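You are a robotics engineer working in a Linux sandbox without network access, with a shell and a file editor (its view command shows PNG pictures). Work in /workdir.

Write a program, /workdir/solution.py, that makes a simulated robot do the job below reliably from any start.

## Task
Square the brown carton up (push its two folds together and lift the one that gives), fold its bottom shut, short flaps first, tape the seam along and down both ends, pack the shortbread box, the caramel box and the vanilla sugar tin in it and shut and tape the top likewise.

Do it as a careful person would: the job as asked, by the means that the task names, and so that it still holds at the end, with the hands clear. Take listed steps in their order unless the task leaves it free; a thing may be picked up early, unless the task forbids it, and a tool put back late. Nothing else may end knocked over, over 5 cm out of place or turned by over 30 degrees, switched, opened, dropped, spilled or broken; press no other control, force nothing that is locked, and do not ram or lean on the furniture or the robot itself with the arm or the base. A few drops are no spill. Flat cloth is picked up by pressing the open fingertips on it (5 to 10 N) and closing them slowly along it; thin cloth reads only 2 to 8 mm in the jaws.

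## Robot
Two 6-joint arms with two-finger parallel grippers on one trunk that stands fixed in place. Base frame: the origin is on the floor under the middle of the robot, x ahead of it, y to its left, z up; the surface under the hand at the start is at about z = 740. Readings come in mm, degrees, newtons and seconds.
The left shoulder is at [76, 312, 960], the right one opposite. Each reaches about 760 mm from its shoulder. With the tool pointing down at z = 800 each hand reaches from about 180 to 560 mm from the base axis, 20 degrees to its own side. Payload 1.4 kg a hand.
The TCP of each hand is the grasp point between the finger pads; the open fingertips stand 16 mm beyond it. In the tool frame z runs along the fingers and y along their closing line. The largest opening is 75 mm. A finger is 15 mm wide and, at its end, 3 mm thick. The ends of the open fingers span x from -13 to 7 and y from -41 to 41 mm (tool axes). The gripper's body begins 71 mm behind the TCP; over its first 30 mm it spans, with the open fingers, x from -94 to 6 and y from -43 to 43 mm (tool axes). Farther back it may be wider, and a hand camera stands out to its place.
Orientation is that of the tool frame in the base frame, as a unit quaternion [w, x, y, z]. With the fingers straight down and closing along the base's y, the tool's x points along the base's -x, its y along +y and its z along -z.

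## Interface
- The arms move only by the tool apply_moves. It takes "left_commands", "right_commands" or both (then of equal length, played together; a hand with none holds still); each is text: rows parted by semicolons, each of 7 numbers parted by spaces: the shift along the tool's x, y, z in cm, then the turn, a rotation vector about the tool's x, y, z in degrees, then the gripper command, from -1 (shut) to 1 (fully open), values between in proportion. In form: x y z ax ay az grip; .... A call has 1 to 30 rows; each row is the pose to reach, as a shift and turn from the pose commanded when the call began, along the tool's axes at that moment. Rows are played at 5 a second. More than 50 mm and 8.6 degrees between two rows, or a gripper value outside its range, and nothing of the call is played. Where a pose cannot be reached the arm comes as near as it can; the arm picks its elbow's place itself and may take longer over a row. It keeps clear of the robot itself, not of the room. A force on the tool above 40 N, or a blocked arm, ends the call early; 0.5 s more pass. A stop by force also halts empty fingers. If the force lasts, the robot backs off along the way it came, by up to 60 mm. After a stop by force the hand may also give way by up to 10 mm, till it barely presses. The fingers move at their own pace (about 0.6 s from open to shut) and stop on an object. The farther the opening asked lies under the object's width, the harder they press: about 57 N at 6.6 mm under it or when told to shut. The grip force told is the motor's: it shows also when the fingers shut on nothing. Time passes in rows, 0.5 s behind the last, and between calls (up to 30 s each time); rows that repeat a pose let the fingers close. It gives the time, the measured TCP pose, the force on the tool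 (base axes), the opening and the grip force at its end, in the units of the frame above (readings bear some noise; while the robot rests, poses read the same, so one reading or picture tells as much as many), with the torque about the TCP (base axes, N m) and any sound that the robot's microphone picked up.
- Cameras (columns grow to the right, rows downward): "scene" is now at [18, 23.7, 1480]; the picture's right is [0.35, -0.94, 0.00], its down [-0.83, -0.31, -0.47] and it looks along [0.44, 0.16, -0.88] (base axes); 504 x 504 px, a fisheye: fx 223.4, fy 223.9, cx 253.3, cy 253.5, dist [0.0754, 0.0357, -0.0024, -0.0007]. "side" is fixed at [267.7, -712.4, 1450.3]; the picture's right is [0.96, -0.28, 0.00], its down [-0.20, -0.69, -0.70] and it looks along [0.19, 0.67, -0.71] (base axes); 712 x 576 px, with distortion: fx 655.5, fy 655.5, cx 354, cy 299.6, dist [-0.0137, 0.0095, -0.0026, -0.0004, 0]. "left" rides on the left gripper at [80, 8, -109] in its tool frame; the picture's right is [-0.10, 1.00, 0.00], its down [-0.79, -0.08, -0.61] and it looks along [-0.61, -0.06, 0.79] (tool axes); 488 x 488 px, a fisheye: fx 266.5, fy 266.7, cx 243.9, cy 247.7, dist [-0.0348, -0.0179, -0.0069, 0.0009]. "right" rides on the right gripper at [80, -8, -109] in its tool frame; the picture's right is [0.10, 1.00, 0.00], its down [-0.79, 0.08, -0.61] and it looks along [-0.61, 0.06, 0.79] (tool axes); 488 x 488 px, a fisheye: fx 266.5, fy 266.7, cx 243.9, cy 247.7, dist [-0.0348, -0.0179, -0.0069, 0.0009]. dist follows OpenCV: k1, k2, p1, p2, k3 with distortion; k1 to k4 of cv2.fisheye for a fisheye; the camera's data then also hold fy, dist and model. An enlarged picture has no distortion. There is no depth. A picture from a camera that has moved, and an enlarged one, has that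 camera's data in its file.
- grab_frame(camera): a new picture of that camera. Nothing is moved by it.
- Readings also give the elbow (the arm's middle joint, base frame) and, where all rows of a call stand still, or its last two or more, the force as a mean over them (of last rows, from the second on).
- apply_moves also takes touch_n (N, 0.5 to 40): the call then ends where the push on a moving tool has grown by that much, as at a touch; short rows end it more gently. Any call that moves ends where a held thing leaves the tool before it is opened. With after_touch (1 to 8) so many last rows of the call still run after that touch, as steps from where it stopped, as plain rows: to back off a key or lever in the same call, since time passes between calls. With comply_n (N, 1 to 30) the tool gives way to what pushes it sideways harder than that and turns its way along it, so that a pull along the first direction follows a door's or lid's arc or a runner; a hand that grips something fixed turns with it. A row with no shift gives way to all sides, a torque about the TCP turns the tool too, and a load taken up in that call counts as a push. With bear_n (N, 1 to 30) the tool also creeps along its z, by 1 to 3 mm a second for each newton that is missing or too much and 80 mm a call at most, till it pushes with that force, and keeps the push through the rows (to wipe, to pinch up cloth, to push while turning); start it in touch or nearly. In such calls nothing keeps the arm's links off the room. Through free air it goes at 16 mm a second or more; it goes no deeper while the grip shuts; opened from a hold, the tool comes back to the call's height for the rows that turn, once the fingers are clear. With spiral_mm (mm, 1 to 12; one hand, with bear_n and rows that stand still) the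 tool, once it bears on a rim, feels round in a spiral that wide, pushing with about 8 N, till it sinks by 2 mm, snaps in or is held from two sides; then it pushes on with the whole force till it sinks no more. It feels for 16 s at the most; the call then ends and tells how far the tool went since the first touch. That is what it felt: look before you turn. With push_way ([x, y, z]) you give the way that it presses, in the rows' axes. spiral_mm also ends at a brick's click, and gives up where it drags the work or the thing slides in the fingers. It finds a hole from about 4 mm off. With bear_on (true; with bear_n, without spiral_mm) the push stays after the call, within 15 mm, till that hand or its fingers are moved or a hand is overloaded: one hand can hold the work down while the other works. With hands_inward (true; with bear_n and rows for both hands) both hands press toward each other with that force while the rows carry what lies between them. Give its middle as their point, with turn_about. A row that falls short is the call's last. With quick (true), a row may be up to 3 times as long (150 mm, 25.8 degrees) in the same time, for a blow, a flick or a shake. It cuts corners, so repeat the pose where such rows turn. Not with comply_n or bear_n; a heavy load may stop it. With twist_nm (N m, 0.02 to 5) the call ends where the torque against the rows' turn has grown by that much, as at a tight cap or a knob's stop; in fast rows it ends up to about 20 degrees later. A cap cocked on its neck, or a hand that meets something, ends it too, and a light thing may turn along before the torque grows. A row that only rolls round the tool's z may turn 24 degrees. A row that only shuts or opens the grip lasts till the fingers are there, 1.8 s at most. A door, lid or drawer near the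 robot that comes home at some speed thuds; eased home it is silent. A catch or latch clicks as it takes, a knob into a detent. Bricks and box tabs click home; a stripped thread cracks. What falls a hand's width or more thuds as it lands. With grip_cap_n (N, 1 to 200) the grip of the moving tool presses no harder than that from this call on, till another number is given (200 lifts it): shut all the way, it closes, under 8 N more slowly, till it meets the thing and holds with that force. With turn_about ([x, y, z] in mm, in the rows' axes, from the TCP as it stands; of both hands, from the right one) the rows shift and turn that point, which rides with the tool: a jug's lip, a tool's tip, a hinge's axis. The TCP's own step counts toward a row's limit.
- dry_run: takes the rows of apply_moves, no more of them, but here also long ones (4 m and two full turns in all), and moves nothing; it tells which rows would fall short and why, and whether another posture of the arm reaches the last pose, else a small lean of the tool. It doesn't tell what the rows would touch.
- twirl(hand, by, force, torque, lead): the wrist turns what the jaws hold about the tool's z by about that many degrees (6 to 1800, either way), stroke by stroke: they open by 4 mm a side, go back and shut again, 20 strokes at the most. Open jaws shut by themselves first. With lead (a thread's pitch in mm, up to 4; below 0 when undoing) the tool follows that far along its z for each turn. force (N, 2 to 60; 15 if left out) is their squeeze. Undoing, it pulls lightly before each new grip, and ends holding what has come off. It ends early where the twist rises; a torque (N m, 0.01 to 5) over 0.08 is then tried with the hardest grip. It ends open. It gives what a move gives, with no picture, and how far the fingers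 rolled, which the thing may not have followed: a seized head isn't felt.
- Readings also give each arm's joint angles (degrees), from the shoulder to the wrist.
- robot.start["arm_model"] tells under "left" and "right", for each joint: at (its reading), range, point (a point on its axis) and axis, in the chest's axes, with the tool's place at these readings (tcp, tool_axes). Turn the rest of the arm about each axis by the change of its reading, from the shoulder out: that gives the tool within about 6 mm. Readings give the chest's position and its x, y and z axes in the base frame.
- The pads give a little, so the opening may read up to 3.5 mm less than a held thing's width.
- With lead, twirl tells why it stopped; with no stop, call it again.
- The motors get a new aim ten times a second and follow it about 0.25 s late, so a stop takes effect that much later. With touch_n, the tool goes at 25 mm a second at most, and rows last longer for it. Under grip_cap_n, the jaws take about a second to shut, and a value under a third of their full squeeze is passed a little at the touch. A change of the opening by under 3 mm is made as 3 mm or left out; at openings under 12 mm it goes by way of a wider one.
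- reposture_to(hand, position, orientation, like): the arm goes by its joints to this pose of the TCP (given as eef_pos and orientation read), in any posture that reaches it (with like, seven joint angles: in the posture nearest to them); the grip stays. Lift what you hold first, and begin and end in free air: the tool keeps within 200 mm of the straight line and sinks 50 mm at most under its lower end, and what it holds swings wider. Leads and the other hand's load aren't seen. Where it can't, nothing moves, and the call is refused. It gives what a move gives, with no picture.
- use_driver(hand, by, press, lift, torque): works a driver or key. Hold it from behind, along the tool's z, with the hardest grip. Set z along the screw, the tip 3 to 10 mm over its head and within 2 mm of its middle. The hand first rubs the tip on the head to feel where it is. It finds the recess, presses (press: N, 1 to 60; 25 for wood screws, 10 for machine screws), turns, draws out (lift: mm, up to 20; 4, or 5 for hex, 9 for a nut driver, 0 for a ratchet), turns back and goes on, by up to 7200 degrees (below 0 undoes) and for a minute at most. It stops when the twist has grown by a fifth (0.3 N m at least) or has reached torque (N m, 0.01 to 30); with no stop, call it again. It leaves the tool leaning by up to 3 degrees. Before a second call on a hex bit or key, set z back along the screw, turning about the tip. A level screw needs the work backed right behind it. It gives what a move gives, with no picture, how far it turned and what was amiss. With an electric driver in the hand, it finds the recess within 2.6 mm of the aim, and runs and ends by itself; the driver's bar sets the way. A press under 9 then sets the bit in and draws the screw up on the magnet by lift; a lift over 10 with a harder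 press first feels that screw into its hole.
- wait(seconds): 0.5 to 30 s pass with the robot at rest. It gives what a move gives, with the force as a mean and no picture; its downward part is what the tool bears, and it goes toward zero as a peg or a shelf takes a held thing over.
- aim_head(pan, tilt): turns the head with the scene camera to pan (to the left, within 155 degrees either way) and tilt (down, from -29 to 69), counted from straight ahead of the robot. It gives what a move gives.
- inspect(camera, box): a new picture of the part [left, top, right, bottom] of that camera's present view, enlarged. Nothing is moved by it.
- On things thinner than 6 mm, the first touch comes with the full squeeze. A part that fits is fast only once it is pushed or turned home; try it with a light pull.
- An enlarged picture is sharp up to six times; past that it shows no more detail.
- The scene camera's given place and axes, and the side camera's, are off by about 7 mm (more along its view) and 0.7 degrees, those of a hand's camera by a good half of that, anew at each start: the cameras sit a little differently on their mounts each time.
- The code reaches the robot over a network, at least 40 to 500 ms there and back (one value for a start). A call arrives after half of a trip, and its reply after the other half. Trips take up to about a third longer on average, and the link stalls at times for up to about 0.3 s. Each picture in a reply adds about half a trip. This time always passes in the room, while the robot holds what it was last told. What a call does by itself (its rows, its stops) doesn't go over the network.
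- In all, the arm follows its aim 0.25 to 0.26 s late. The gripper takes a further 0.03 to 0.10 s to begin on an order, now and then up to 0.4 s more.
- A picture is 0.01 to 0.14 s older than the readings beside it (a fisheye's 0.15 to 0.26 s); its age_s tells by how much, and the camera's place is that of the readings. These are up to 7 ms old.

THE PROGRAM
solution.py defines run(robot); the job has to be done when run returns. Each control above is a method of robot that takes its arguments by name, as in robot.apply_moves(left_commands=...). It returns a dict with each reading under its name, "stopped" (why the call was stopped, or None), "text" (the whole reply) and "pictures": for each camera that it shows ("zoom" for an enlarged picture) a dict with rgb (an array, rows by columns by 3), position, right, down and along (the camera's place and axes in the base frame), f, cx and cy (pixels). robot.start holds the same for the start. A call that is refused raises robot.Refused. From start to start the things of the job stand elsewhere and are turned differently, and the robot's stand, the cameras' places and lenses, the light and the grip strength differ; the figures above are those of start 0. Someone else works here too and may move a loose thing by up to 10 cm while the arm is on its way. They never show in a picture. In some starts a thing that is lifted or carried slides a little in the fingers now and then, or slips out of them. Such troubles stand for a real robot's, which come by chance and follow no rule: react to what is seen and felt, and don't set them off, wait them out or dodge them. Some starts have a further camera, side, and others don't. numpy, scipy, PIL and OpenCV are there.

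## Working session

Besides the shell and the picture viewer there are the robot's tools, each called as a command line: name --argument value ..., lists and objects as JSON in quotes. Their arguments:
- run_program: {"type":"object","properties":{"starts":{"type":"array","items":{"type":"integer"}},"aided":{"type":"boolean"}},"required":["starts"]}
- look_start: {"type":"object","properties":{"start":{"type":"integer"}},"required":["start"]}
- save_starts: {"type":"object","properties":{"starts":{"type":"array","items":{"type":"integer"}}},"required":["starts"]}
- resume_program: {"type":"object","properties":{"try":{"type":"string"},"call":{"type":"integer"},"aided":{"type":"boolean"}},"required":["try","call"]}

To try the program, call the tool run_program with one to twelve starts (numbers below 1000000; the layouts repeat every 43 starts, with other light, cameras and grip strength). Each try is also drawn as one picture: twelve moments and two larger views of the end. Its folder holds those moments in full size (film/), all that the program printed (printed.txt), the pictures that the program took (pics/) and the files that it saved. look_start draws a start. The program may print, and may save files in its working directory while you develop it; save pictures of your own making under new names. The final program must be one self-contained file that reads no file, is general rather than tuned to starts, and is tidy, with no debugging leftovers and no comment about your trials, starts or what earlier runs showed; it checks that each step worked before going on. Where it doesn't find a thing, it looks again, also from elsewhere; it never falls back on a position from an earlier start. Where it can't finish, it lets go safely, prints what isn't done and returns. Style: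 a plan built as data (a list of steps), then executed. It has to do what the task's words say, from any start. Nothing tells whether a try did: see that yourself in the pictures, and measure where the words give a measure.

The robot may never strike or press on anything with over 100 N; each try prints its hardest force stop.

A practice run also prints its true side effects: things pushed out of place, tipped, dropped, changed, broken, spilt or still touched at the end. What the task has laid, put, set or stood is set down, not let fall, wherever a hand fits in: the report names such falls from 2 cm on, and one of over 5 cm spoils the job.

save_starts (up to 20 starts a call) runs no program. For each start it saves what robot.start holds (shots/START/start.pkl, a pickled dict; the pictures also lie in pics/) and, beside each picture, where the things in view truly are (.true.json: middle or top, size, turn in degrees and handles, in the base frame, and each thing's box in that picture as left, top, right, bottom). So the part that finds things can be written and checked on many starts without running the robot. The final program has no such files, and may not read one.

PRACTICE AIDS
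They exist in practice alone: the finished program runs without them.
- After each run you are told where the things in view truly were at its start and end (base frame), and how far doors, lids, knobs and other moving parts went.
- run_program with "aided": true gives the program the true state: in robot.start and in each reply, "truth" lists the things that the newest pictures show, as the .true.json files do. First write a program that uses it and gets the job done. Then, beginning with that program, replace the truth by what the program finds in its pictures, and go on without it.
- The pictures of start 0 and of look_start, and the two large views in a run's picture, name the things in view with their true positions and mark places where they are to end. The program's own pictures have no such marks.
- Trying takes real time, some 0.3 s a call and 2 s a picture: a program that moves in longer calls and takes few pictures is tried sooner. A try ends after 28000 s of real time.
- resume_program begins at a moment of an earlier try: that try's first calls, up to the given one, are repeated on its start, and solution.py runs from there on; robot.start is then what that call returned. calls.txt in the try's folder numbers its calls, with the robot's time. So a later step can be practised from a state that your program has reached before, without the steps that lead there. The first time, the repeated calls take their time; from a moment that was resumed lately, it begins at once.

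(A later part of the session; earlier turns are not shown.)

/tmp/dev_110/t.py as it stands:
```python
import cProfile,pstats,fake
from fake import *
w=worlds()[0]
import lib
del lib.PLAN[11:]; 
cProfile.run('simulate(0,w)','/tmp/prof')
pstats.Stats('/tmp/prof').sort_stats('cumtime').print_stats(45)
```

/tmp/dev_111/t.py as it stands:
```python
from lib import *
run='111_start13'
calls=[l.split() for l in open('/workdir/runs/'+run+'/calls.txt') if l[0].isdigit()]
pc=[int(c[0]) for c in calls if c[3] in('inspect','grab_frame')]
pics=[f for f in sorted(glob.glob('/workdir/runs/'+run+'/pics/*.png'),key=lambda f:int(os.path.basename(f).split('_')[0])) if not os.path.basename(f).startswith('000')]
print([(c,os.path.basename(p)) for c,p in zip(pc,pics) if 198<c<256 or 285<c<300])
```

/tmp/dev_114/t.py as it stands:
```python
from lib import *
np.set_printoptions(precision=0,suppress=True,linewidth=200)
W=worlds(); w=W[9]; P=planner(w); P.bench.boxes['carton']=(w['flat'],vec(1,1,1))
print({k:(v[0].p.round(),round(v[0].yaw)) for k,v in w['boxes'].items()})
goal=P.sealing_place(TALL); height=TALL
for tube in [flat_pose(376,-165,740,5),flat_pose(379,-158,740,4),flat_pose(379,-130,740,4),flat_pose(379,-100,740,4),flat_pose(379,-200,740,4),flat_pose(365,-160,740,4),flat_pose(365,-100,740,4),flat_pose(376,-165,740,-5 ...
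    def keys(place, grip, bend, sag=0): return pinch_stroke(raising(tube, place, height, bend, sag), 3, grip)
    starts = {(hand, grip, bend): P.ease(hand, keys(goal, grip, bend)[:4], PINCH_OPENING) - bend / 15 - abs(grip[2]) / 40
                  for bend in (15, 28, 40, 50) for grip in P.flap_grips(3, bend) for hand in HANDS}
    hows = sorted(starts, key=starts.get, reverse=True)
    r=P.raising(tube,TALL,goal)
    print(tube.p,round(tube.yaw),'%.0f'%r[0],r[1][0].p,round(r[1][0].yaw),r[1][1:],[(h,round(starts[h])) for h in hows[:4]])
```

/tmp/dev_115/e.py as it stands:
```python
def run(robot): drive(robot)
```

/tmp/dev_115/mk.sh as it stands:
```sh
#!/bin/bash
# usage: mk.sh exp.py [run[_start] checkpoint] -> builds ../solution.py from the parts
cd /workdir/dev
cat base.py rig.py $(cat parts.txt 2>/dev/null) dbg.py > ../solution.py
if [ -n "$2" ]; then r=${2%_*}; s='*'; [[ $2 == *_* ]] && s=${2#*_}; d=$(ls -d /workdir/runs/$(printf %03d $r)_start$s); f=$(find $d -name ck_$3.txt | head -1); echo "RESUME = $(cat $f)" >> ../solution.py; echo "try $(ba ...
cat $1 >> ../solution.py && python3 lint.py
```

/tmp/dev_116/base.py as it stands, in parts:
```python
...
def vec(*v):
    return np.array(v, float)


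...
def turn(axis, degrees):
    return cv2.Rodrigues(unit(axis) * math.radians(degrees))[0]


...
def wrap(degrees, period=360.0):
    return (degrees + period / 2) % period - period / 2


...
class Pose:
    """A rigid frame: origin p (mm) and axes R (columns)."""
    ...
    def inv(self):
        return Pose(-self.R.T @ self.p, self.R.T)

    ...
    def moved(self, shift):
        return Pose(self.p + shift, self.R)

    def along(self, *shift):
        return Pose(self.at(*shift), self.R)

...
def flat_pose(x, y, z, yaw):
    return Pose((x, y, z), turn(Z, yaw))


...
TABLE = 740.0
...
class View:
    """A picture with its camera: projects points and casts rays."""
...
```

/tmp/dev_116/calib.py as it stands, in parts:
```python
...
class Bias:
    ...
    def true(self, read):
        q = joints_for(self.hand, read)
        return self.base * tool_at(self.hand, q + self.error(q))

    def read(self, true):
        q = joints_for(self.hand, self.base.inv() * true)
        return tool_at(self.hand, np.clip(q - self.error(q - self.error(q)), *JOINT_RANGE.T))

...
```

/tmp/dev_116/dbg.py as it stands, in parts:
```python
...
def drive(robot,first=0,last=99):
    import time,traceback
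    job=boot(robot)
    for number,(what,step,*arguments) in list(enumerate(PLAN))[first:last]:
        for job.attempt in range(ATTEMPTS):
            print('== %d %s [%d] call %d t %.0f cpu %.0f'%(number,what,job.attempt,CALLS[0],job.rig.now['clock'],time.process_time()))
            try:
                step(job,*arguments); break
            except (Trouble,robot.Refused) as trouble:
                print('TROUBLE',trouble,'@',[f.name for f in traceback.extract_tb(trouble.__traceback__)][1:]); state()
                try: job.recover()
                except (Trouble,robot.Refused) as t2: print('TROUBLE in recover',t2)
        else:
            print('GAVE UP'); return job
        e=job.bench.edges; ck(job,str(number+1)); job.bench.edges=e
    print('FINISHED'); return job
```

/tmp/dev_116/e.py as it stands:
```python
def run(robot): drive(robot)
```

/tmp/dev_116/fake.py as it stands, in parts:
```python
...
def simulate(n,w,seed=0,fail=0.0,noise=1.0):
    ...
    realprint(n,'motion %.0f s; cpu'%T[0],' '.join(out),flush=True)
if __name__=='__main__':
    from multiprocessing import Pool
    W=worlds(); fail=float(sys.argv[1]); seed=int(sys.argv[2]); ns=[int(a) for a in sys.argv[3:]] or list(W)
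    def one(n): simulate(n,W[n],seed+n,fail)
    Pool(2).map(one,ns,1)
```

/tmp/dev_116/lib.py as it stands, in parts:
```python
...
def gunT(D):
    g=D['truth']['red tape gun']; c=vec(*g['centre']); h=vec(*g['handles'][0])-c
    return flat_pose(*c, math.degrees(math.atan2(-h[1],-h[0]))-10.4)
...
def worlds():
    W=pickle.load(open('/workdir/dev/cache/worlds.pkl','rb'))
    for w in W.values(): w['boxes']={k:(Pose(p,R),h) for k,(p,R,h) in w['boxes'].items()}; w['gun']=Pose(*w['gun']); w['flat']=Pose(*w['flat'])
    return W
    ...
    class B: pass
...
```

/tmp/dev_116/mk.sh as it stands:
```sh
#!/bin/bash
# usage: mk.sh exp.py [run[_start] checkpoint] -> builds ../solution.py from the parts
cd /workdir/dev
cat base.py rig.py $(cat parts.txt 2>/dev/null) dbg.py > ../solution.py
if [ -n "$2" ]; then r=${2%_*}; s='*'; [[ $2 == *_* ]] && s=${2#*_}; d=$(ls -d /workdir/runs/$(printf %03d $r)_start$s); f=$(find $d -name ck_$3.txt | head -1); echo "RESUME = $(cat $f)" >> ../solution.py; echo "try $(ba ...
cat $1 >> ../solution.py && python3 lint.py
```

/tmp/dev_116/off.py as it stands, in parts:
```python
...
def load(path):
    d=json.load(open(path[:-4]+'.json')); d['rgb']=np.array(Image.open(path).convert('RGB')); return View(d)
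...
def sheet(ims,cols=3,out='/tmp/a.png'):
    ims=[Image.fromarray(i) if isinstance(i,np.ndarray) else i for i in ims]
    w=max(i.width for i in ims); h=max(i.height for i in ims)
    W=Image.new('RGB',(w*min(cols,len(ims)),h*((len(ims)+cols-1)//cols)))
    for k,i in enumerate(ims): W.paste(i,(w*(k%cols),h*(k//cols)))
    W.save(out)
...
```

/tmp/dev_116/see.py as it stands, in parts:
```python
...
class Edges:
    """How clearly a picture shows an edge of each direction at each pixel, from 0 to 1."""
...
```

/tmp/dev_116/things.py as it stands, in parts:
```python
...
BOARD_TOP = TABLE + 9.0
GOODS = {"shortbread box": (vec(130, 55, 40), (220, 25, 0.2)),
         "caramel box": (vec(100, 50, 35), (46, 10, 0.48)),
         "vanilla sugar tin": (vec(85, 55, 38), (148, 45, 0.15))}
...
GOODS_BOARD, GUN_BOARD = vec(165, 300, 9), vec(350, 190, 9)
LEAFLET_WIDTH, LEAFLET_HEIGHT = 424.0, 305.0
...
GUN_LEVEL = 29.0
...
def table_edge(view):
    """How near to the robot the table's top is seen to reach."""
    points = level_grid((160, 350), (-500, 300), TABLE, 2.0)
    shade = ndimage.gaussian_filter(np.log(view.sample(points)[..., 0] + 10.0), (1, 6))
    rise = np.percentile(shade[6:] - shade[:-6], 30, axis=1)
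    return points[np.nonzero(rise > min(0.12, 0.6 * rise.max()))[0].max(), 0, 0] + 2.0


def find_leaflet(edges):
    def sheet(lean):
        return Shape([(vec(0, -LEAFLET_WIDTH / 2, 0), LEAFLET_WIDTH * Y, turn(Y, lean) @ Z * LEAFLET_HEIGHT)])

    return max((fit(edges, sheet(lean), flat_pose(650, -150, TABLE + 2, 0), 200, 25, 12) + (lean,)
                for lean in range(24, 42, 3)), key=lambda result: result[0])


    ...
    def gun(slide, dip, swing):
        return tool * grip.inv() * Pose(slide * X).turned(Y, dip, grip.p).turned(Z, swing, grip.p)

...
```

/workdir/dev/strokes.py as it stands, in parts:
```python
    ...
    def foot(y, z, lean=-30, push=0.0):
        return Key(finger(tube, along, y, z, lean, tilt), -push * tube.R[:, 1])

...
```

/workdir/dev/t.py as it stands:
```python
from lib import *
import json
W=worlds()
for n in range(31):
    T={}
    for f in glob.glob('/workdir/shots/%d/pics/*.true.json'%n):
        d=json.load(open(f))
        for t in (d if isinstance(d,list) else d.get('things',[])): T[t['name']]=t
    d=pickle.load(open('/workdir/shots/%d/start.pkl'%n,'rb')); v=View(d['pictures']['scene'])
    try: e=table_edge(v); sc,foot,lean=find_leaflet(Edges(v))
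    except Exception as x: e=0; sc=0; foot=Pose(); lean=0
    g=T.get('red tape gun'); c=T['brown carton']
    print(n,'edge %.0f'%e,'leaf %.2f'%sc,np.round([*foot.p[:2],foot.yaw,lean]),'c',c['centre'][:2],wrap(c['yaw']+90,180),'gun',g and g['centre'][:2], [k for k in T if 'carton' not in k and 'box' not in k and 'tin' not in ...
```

```bash
cd /workdir/dev; sed -i "s/c=T\['brown carton'\]/c=T.get('brown carton') or T.get('carton') or dict(centre=[0,0],yaw=0)/" t.py; python3 t.py | tail -28 | cut -c1-170; python3 - <<'E'
import json
d=json.load(open('/workdir/shots/1/pics/000_scene.true.json'))
for t in d if isinstance(d,list) else d['things']:
    if 'carton' not in t['name']: print(t)
d=json.load(open('/workdir/shots/3/pics/000_scene.true.json'))
print([t['name'] for t in (d if isinstance(d,list) else d['things'])])
E
```

```text
3 edge 198 leaf 0.56 [ 632. -197.   -1.   39.] c [0, 0] -90.0 gun None ['sweets board'] 
4 edge 306 leaf 0.63 [ 726. -173.    3.   36.] c [493.0, -157.0] 11.0 gun None [] ('W', 302, [726.0, -169.0])
5 edge 300 leaf 0.64 [721. -87.  17.  30.] c [456.0, -8.0] 5.0 gun None ['sweets board'] ('W', 302, [717.0, -82.0])
6 edge 298 leaf 0.52 [ 711. -114.   -2.   30.] c [470.0, -106.0] 8.0 gun None ['sweets board'] ('W', 296, [683.0, -88.0])
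7 edge 260 leaf 0.65 [732.  -8.  -7.  24.] c [426.0, -4.0] -6.0 gun None [] ('W', 254, [709.0, -3.0])
8 edge 302 leaf 0.63 [ 757. -192.    9.   30.] c [486.0, -108.0] 8.0 gun None [] 
9 edge 198 leaf 0.50 [ 511. -204.    6.   30.] c [302.0, -102.0] 13.0 gun None ['sweets board'] ('W', 192, [512.0, -202.0])
10 edge 260 leaf 0.65 [658. -96.  -5.  33.] c [0, 0] -90.0 gun None ['sweets board'] 
11 edge 300 leaf 0.68 [670. -59.   2.  30.] c [506.0, -106.0] -9.0 gun None [] 
12 edge 196 leaf 0.59 [ 629. -124.    5.   30.] c [398.0, -155.0] 0.0 gun None ['sweets board'] 
13 edge 308 leaf 0.44 [ 770. -278.   -2.   24.] c [491.0, -152.0] 6.0 gun None [] ('W', 300, [745.0, -281.0])
14 edge 200 leaf 0.56 [622. -70.   2.  39.] c [395.0, -8.0] -12.0 gun [395.0, -393.0] ['sweets board', 'tape board'] ('W', 202, [629.0, -77.0])
15 edge 182 leaf 0.55 [ 572. -201.  -11.   39.] c [353.0, -156.0] -2.0 gun None [] 
16 edge 298 leaf 0.65 [ 724. -197.   -0.   30.] c [498.0, -105.0] 0.0 gun None [] ('W', 300, [721.0, -199.0])
17 edge 310 leaf 0.69 [ 756. -182.   -1.   30.] c [450.0, -98.0] -15.0 gun None ['sweets board'] 
18 edge 238 leaf 0.56 [ 696. -253.   11.   27.] c [425.0, -105.0] -9.0 gun None [] 
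19 edge 300 leaf 0.57 [769. -89.   3.  27.] c [0, 0] -90.0 gun None ['sweets board'] 
20 edge 254 leaf 0.65 [ 611. -227.    2.   30.] c [402.0, -159.0] -8.0 gun None ['sweets board'] 
21 edge 190 leaf 0.45 [562. -89.   1.  33.] c [304.0, -2.0] 4.0 gun None [] 
22 edge 198 leaf 0.61 [ 633. -258.    3.   30.] c [480.0, -207.0] 4.0 gun None ['sweets board'] 
23 edge 196 leaf 0.52 [601. -96.   1.  39.] c [446.0, -110.0] -1.0 gun [483.0, -538.0] ['sweets board'] 
24 edge 250 leaf 0.66 [ 625. -172.   -3.   30.] c [431.0, -52.0] -11.0 gun None ['sweets board'] 
25 edge 300 leaf 0.62 [ 720. -265.    1.   33.] c [521.0, -157.0] -6.0 gun [497.0, -555.0] ['sweets board', 'tape board'] 
26 edge 260 leaf 0.58 [ 801. -278.   -3.   30.] c [521.0, -199.0] 7.0 gun None [] 
27 edge 228 leaf 0.46 [ 628. -252.   -0.   39.] c [392.0, -107.0] 16.0 gun [405.0, -504.0] ['tape board'] 
28 edge 184 leaf 0.52 [ 536. -197.   -4.   24.] c [374.0, -103.0] 0.0 gun None ['sweets board'] 
29 edge 196 leaf 0.61 [ 610. -123.   -9.   30.] c [432.0, -51.0] -21.0 gun None ['sweets board'] 
30 edge 338 leaf 0.69 [711. -95.  -8.  36.] c [513.0, -102.0] 8.0 gun None ['sweets board'] 
{'name': 'shortbread box', 'centre': [562.0, 291.0, 769.0], 'size': [130.0, 55.0, 40.0], 'yaw': 90.0, 'tilt': 0, 'foot_top_z': [749.0, 789.0], 'box': [259, 259, 293, 287]}
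{'name': 'caramel box', 'centre': [457.0, 287.0, 766.0], 'size': [100.0, 50.0, 35.0], 'yaw': 95.0, 'tilt': 0, 'foot_top_z': [749.0, 784.0], 'box': [249, 280, 278, 303]}
{'name': 'vanilla sugar tin', 'centre': [351.0, 294.0, 768.0], 'size': [85.0, 55.0, 38.0], 'yaw': 99.0, 'tilt': 0, 'foot_top_z': [749.0, 787.0], 'box': [232, 299, 260, 322]}
{'name': 'sweets board', 'centre': [457.0, 287.0, 744.0], 'size': [165.0, 300.0, 9.0], 'yaw': 95.0, 'tilt': 0, 'foot_top_z': [740.0, 749.0], 'box': [225, 263, 295, 335]}
{'name': 'red tape gun', 'centre': [448.0, -440.0, 778.0], 'size': [307.0, 125.0, 58.0], 'yaw': 8.0, 'tilt': 0, 'foot_top_z': [749.0, 807.0], 'handles': [[358.0, -470.0, 778.0]], 'box': [412, 346, 461, 419]}
{'name': 'tape board', 'centre': [459.0, -441.0, 744.0], 'size': [190.0, 350.0, 9.0], 'yaw': -87.0, 'tilt': 0, 'foot_top_z': [740.0, 749.0], 'box': [397, 322, 470, 441]}
['shortbread box', 'brown carton inside', 'caramel box', 'vanilla sugar tin', 'brown carton back bottom flap', 'brown carton front bottom flap', 'brown carton back wall', 'brown carton right bottom flap', 'brown carton left bottom flap', 'brown carton right wall', 'brown carton left wall', 'brown carton back top flap', 'brown carton right top flap', 'brown carton front top flap', 'brown carton left top flap', 'sweets board']
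```

```bash
cd /workdir/dev; cat > mkworlds.py <<'E'
from lib import *
import json
W=worlds(); out={}
for n in range(31):
    T={}
    for f in glob.glob('/workdir/shots/%d/pics/*.true.json'%n):
        d=json.load(open(f))
        for t in (d if isinstance(d,list) else d.get('things',[])): T[t['name']]=t
    d=pickle.load(open('/workdir/shots/%d/start.pkl'%n,'rb')); v=View(d['pictures']['scene'])
    e=table_edge(v); sc,foot,lean=find_leaflet(Edges(v)); b=T['brown carton back wall']; yaw=wrap(math.degrees(math.atan2(b['axis'][1],b['axis'][0])),180)
    flat=flat_pose(*b['centre'][:2],740,yaw).along(0,149,0)
    g=T.get('red tape gun'); gun=None
    if g: gun=gunT({'truth':T}); gun=(*gun.p[:2],gun.yaw)
    elif n in W: gun=(*W[n]['gun'].p[:2],W[n]['gun'].yaw)
    if n==11: gun=(623,-558,0)
    if n==12: gun=(455,-575,7)
    out[n]=dict(edge=e,leaf=(*foot.p[:2],foot.yaw),flat=(*flat.p[:2],yaw),gun=gun,goods={k:(*T[k]['centre'][:2],T[k]['yaw']) for k in GOODS if k in T})
    if n in W: l=W[n]['boxes']['leaflet'][0].along(-20,0,-152.5); out[n].update(edge=W[n]['edge'],leaf=(*l.p[:2],foot.yaw))
    print(n,{k:(np.round(x).tolist() if k!='goods' else [np.round(y).tolist() for y in x.values()]) for k,x in out[n].items() if x is not None and k in('gun','goods')})
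pickle.dump(out,open('cache/layouts.pkl','wb'))
E
python3 mkworlds.py | cut -c1-150
```

```text
0 {'gun': [486.0, -567.0, -7.0], 'goods': [[607.0, 149.0, 58.0], [517.0, 203.0, 62.0], [431.0, 266.0, 66.0]]}
1 {'gun': [448.0, -440.0, 8.0], 'goods': [[562.0, 291.0, 90.0], [457.0, 287.0, 95.0], [351.0, 294.0, 99.0]]}
2 {'gun': [343.0, -512.0, 4.0], 'goods': [[535.0, 68.0, 85.0], [430.0, 73.0, 90.0], [325.0, 89.0, 94.0]]}
3 {'goods': [[398.0, 222.0, -112.0], [496.0, 185.0, -108.0], [592.0, 138.0, -104.0]]}
4 {'gun': [518.0, -620.0, 17.0], 'goods': [[607.0, 74.0, 62.0], [513.0, 122.0, 66.0], [423.0, 178.0, 70.0]]}
5 {'gun': [506.0, -475.0, 7.0], 'goods': [[461.0, 413.0, -175.0], [474.0, 309.0, -170.0], [476.0, 203.0, -166.0]]}
6 {'gun': [517.0, -555.0, 4.0], 'goods': [[395.0, 94.0, -3.0], [398.0, 199.0, 1.0], [410.0, 305.0, 6.0]]}
7 {'gun': [538.0, -469.0, -1.0], 'goods': [[418.0, 378.0, -136.0], [493.0, 304.0, -132.0], [561.0, 222.0, -128.0]]}
8 {'goods': [[455.0, 255.0, -134.0], [533.0, 184.0, -130.0], [604.0, 106.0, -126.0]]}
9 {'gun': [414.0, -553.0, -7.0], 'goods': [[515.0, 267.0, 124.0], [429.0, 205.0, 128.0], [337.0, 152.0, 133.0]]}
10 {'goods': [[442.0, 143.0, -17.0], [470.0, 244.0, -12.0], [507.0, 344.0, -8.0]]}
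11 {'gun': [623, -558, 0], 'goods': [[538.0, 295.0, 156.0], [497.0, 199.0, 160.0], [446.0, 105.0, 164.0]]}
12 {'gun': [455, -575, 7], 'goods': [[424.0, 234.0, 147.0], [369.0, 144.0, 152.0], [306.0, 58.0, 156.0]]}
13 {'gun': [502.0, -517.0, 9.0], 'goods': [[628.0, 208.0, 116.0], [535.0, 159.0, 121.0], [437.0, 118.0, 125.0]]}
14 {'gun': [395.0, -393.0, 1.0], 'goods': [[574.0, 362.0, 119.0], [483.0, 309.0, 123.0], [387.0, 264.0, 127.0]]}
15 {'goods': [[426.0, 155.0, 106.0], [326.0, 124.0, 110.0], [222.0, 102.0, 114.0]]}
16 {'gun': [512.0, -533.0, 5.0], 'goods': [[710.0, 255.0, 126.0], [627.0, 190.0, 131.0], [538.0, 133.0, 135.0]]}
17 {'goods': [[681.0, 125.0, 75.0], [578.0, 148.0, 80.0], [478.0, 182.0, 84.0]]}
18 {'goods': [[564.0, 123.0, 41.0], [492.0, 200.0, 46.0], [428.0, 284.0, 50.0]]}
19 {'goods': [[483.0, 331.0, -136.0], [557.0, 257.0, -132.0], [626.0, 176.0, -128.0]]}
20 {'goods': [[469.0, 237.0, 168.0], [450.0, 133.0, 172.0], [422.0, 31.0, 177.0]]}
21 {'goods': [[382.0, 400.0, -147.0], [441.0, 313.0, -143.0], [493.0, 220.0, -139.0]]}
22 {'goods': [[477.0, 11.0, 13.0], [451.0, 112.0, 17.0], [434.0, 217.0, 22.0]]}
23 {'gun': [483.0, -538.0, 5.0], 'goods': [[477.0, 118.0, 36.0], [413.0, 202.0, 40.0], [358.0, 292.0, 44.0]]}
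24 {'goods': [[552.0, 307.0, 125.0], [467.0, 245.0, 129.0], [375.0, 191.0, 133.0]]}
25 {'gun': [497.0, -555.0, 9.0], 'goods': [[625.0, 171.0, 117.0], [532.0, 122.0, 121.0], [434.0, 81.0, 125.0]]}
26 {'goods': [[502.0, 71.0, -93.0], [607.0, 69.0, -88.0], [713.0, 57.0, -84.0]]}
27 {'gun': [405.0, -504.0, -7.0], 'goods': [[612.0, 286.0, 129.0], [532.0, 217.0, 133.0], [446.0, 156.0, 138.0]]}
28 {'goods': [[460.0, 137.0, 30.0], [406.0, 227.0, 34.0], [360.0, 322.0, 38.0]]}
29 {'goods': [[332.0, 315.0, -122.0], [423.0, 262.0, -118.0], [508.0, 200.0, -114.0]]}
30 {'goods': [[556.0, 113.0, 12.0], [532.0, 215.0, 16.0], [516.0, 320.0, 21.0]]}
```

```bash
cd /workdir/dev; cat >> lib.py <<'E'
def world(n,seed=0,jit=0.0):
    L=pickle.load(open('/workdir/dev/cache/layouts.pkl','rb'))[n]; r=np.random.default_rng(1000*seed+n)
    def P(v,z,j=1): return flat_pose(v[0]+j*jit*r.uniform(-25,25),v[1]+j*jit*r.uniform(-25,25),z,v[2]+j*jit*r.uniform(-6,6))
    flat=P(L['flat'],TABLE,0.4); g=L['gun']
    if g is None or jit: g=(flat.p[0]+r.uniform(-60,116),flat.p[1]+r.uniform(-468,-390),r.uniform(-8,17)); g=(g[0],max(g[1],-625),g[2])
    gun=flat_pose(*g[:2],BOARD_TOP+GUN_LEVEL,g[2]); sheet=vec(22,LEAFLET_WIDTH/2,LEAFLET_HEIGHT/2)
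    foot=P(L['leaf'],TABLE,0.3); B={'leaflet':((foot*Pose(R=turn(Y,30))).along(20,0,sheet[2]),sheet)}
    c=L['goods']['caramel box']; old=flat_pose(*c[:2],0,c[2]); new=P(c,0).moved(vec(0,jit*25,0)); M=new*old.inv()
    for k,v in L['goods'].items(): B[k]=M*flat_pose(*v[:2],BOARD_TOP+GOODS[k][0][2]/2,v[2]),GOODS[k][0]/2
    B['goods board']=new.moved((TABLE+4.5)*Z),GOODS_BOARD/2; B['gun board']=flat_pose(g[0]+11,g[1]-2,TABLE+4.5,g[2]-5),GUN_BOARD/2
    return dict(edge=L['edge'],boxes=B,gun=gun,flat=flat)
E
python3 - <<'E'
s=open('/workdir/dev/fake.py').read()
i=s.index("if __name__")
s=s[:i]+'''if __name__=='__main__':
    from multiprocessing import Pool
    fail=float(sys.argv[1]); seed=int(sys.argv[2]); ns=[int(a) for a in sys.argv[3:]] or list(range(31))
    def one(n): simulate(n,world(n,seed,float(seed>0)),seed+n,fail)
    Pool(2).map(one,ns,1)
'''
open('/workdir/dev/fake.py','w').write(s)
E
time python3 fake.py 0 0 11 26 22 30 15 21 2>&1 | cut -c1-260
```

```text
   26 16 pack the vanilla sugar tin TROUBLE the vanilla sugar tin is out of reach ['pack', 'relay']
   26 16 pack the vanilla sugar tin TROUBLE the vanilla sugar tin is out of reach ['pack', 'relay']
   26 16 pack the vanilla sugar tin TROUBLE the vanilla sugar tin is out of reach ['pack', 'relay']
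   26 16 pack the vanilla sugar tin TROUBLE the vanilla sugar tin is out of reach ['pack', 'relay']
   26 16 pack the vanilla sugar tin TROUBLE the vanilla sugar tin is out of reach ['pack', 'relay']
   26 16 pack the vanilla sugar tin TROUBLE the vanilla sugar tin is out of reach ['pack', 'relay']
   26 16 pack the vanilla sugar tin TROUBLE the vanilla sugar tin is out of reach ['pack', 'relay']
   26 GAVE UP at 16 pack the vanilla sugar tin
26 motion 742 s; cpu 2:1 3:0 4:2 5:0 6:0 7:0 8:0 9:1 10:1 11:2 12:7s 13:6 14:1 15:1
11 motion 1125 s; cpu 2:1 3:1 4:2 5:0 6:0 7:0 8:0 9:1 10:1 11:2 12:8s 13:8 14:1 15:1 16:1 17:0 18:0 19:0 20:0 21:0 22:0 23:1 24:0 25:0
22 motion 1117 s; cpu 2:1 3:0 4:3 5:0 6:0 7:0 8:0 9:1 10:0 11:1 12:5s 13:4 14:1 15:1 16:1 17:0 18:0 19:0 20:0 21:0 22:0 23:1 24:0 25:0
30 motion 1119 s; cpu 2:1 3:0 4:2 5:0 6:0 7:0 8:0 9:1 10:1 11:1 12:5s 13:4 14:1 15:1 16:1 17:0 18:0 19:0 20:0 21:1 22:0 23:1 24:0 25:0
21 motion 1134 s; cpu 2:1 3:0 4:16 5:0 6:0 7:0 8:0 9:1 10:1 11:2 12:12s 13:12 14:1 15:1 16:1 17:0 18:0 19:0 20:0 21:12s 22:0 23:1 24:0 25:0
15 motion 1171 s; cpu 2:2 3:0 4:3 5:0 6:0 7:0 8:0 9:1 10:1 11:2 12:16s 13:15 14:1 15:1 16:1 17:0 18:0 19:0 20:0 21:9s 22:18ss 23:10 24:0 25:0
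real	2m8.336s
user	3m57.115s
sys	0m1.981s
```

```bash
cd /workdir/dev; time python3 fake.py 0 0 28 20 2>&1 | cut -c1-260; ./mk.sh e.py; rm -rf /tmp/dev_117; mkdir /tmp/dev_117; cp *.py parts.txt mk.sh /tmp/dev_117
```

```text
20 motion 1111 s; cpu 2:2 3:1 4:2 5:0 6:0 7:0 8:0 9:1 10:1 11:2 12:10s 13:10 14:1 15:1 16:1 17:0 18:0 19:0 20:0 21:1 22:1 23:1 24:0 25:0
28 motion 1143 s; cpu 2:2 3:0 4:11 5:0 6:0 7:0 8:0 9:11s 10:0 11:2 12:9s 13:8 14:1 15:1 16:1 17:0 18:0 19:0 20:0 21:8s 22:7 23:8 24:0 25:0
built
real	1m13.064s
user	1m45.760s
sys	0m1.362s
```

```bash
cd /workdir/dev; sed -i 's/except (Trouble,robot.Refused) as trouble:/except Exception as trouble:/; s/except (Trouble,robot.Refused) as t2:/except Exception as t2:/; s/print(.TROUBLE.,trouble,/print("TROUBLE",repr(trouble),/' dbg.py; ./mk.sh e.py; (nohup sh -c 'python3 fake.py 0 0 > /tmp/f0.txt 2>&1; python3 fake.py 0.01 1 > /tmp/f1.txt 2>&1; python3 fake.py 0.02 2 > /tmp/f2.txt 2>&1' >/dev/null 2>&1 &)
```

```text
built
```

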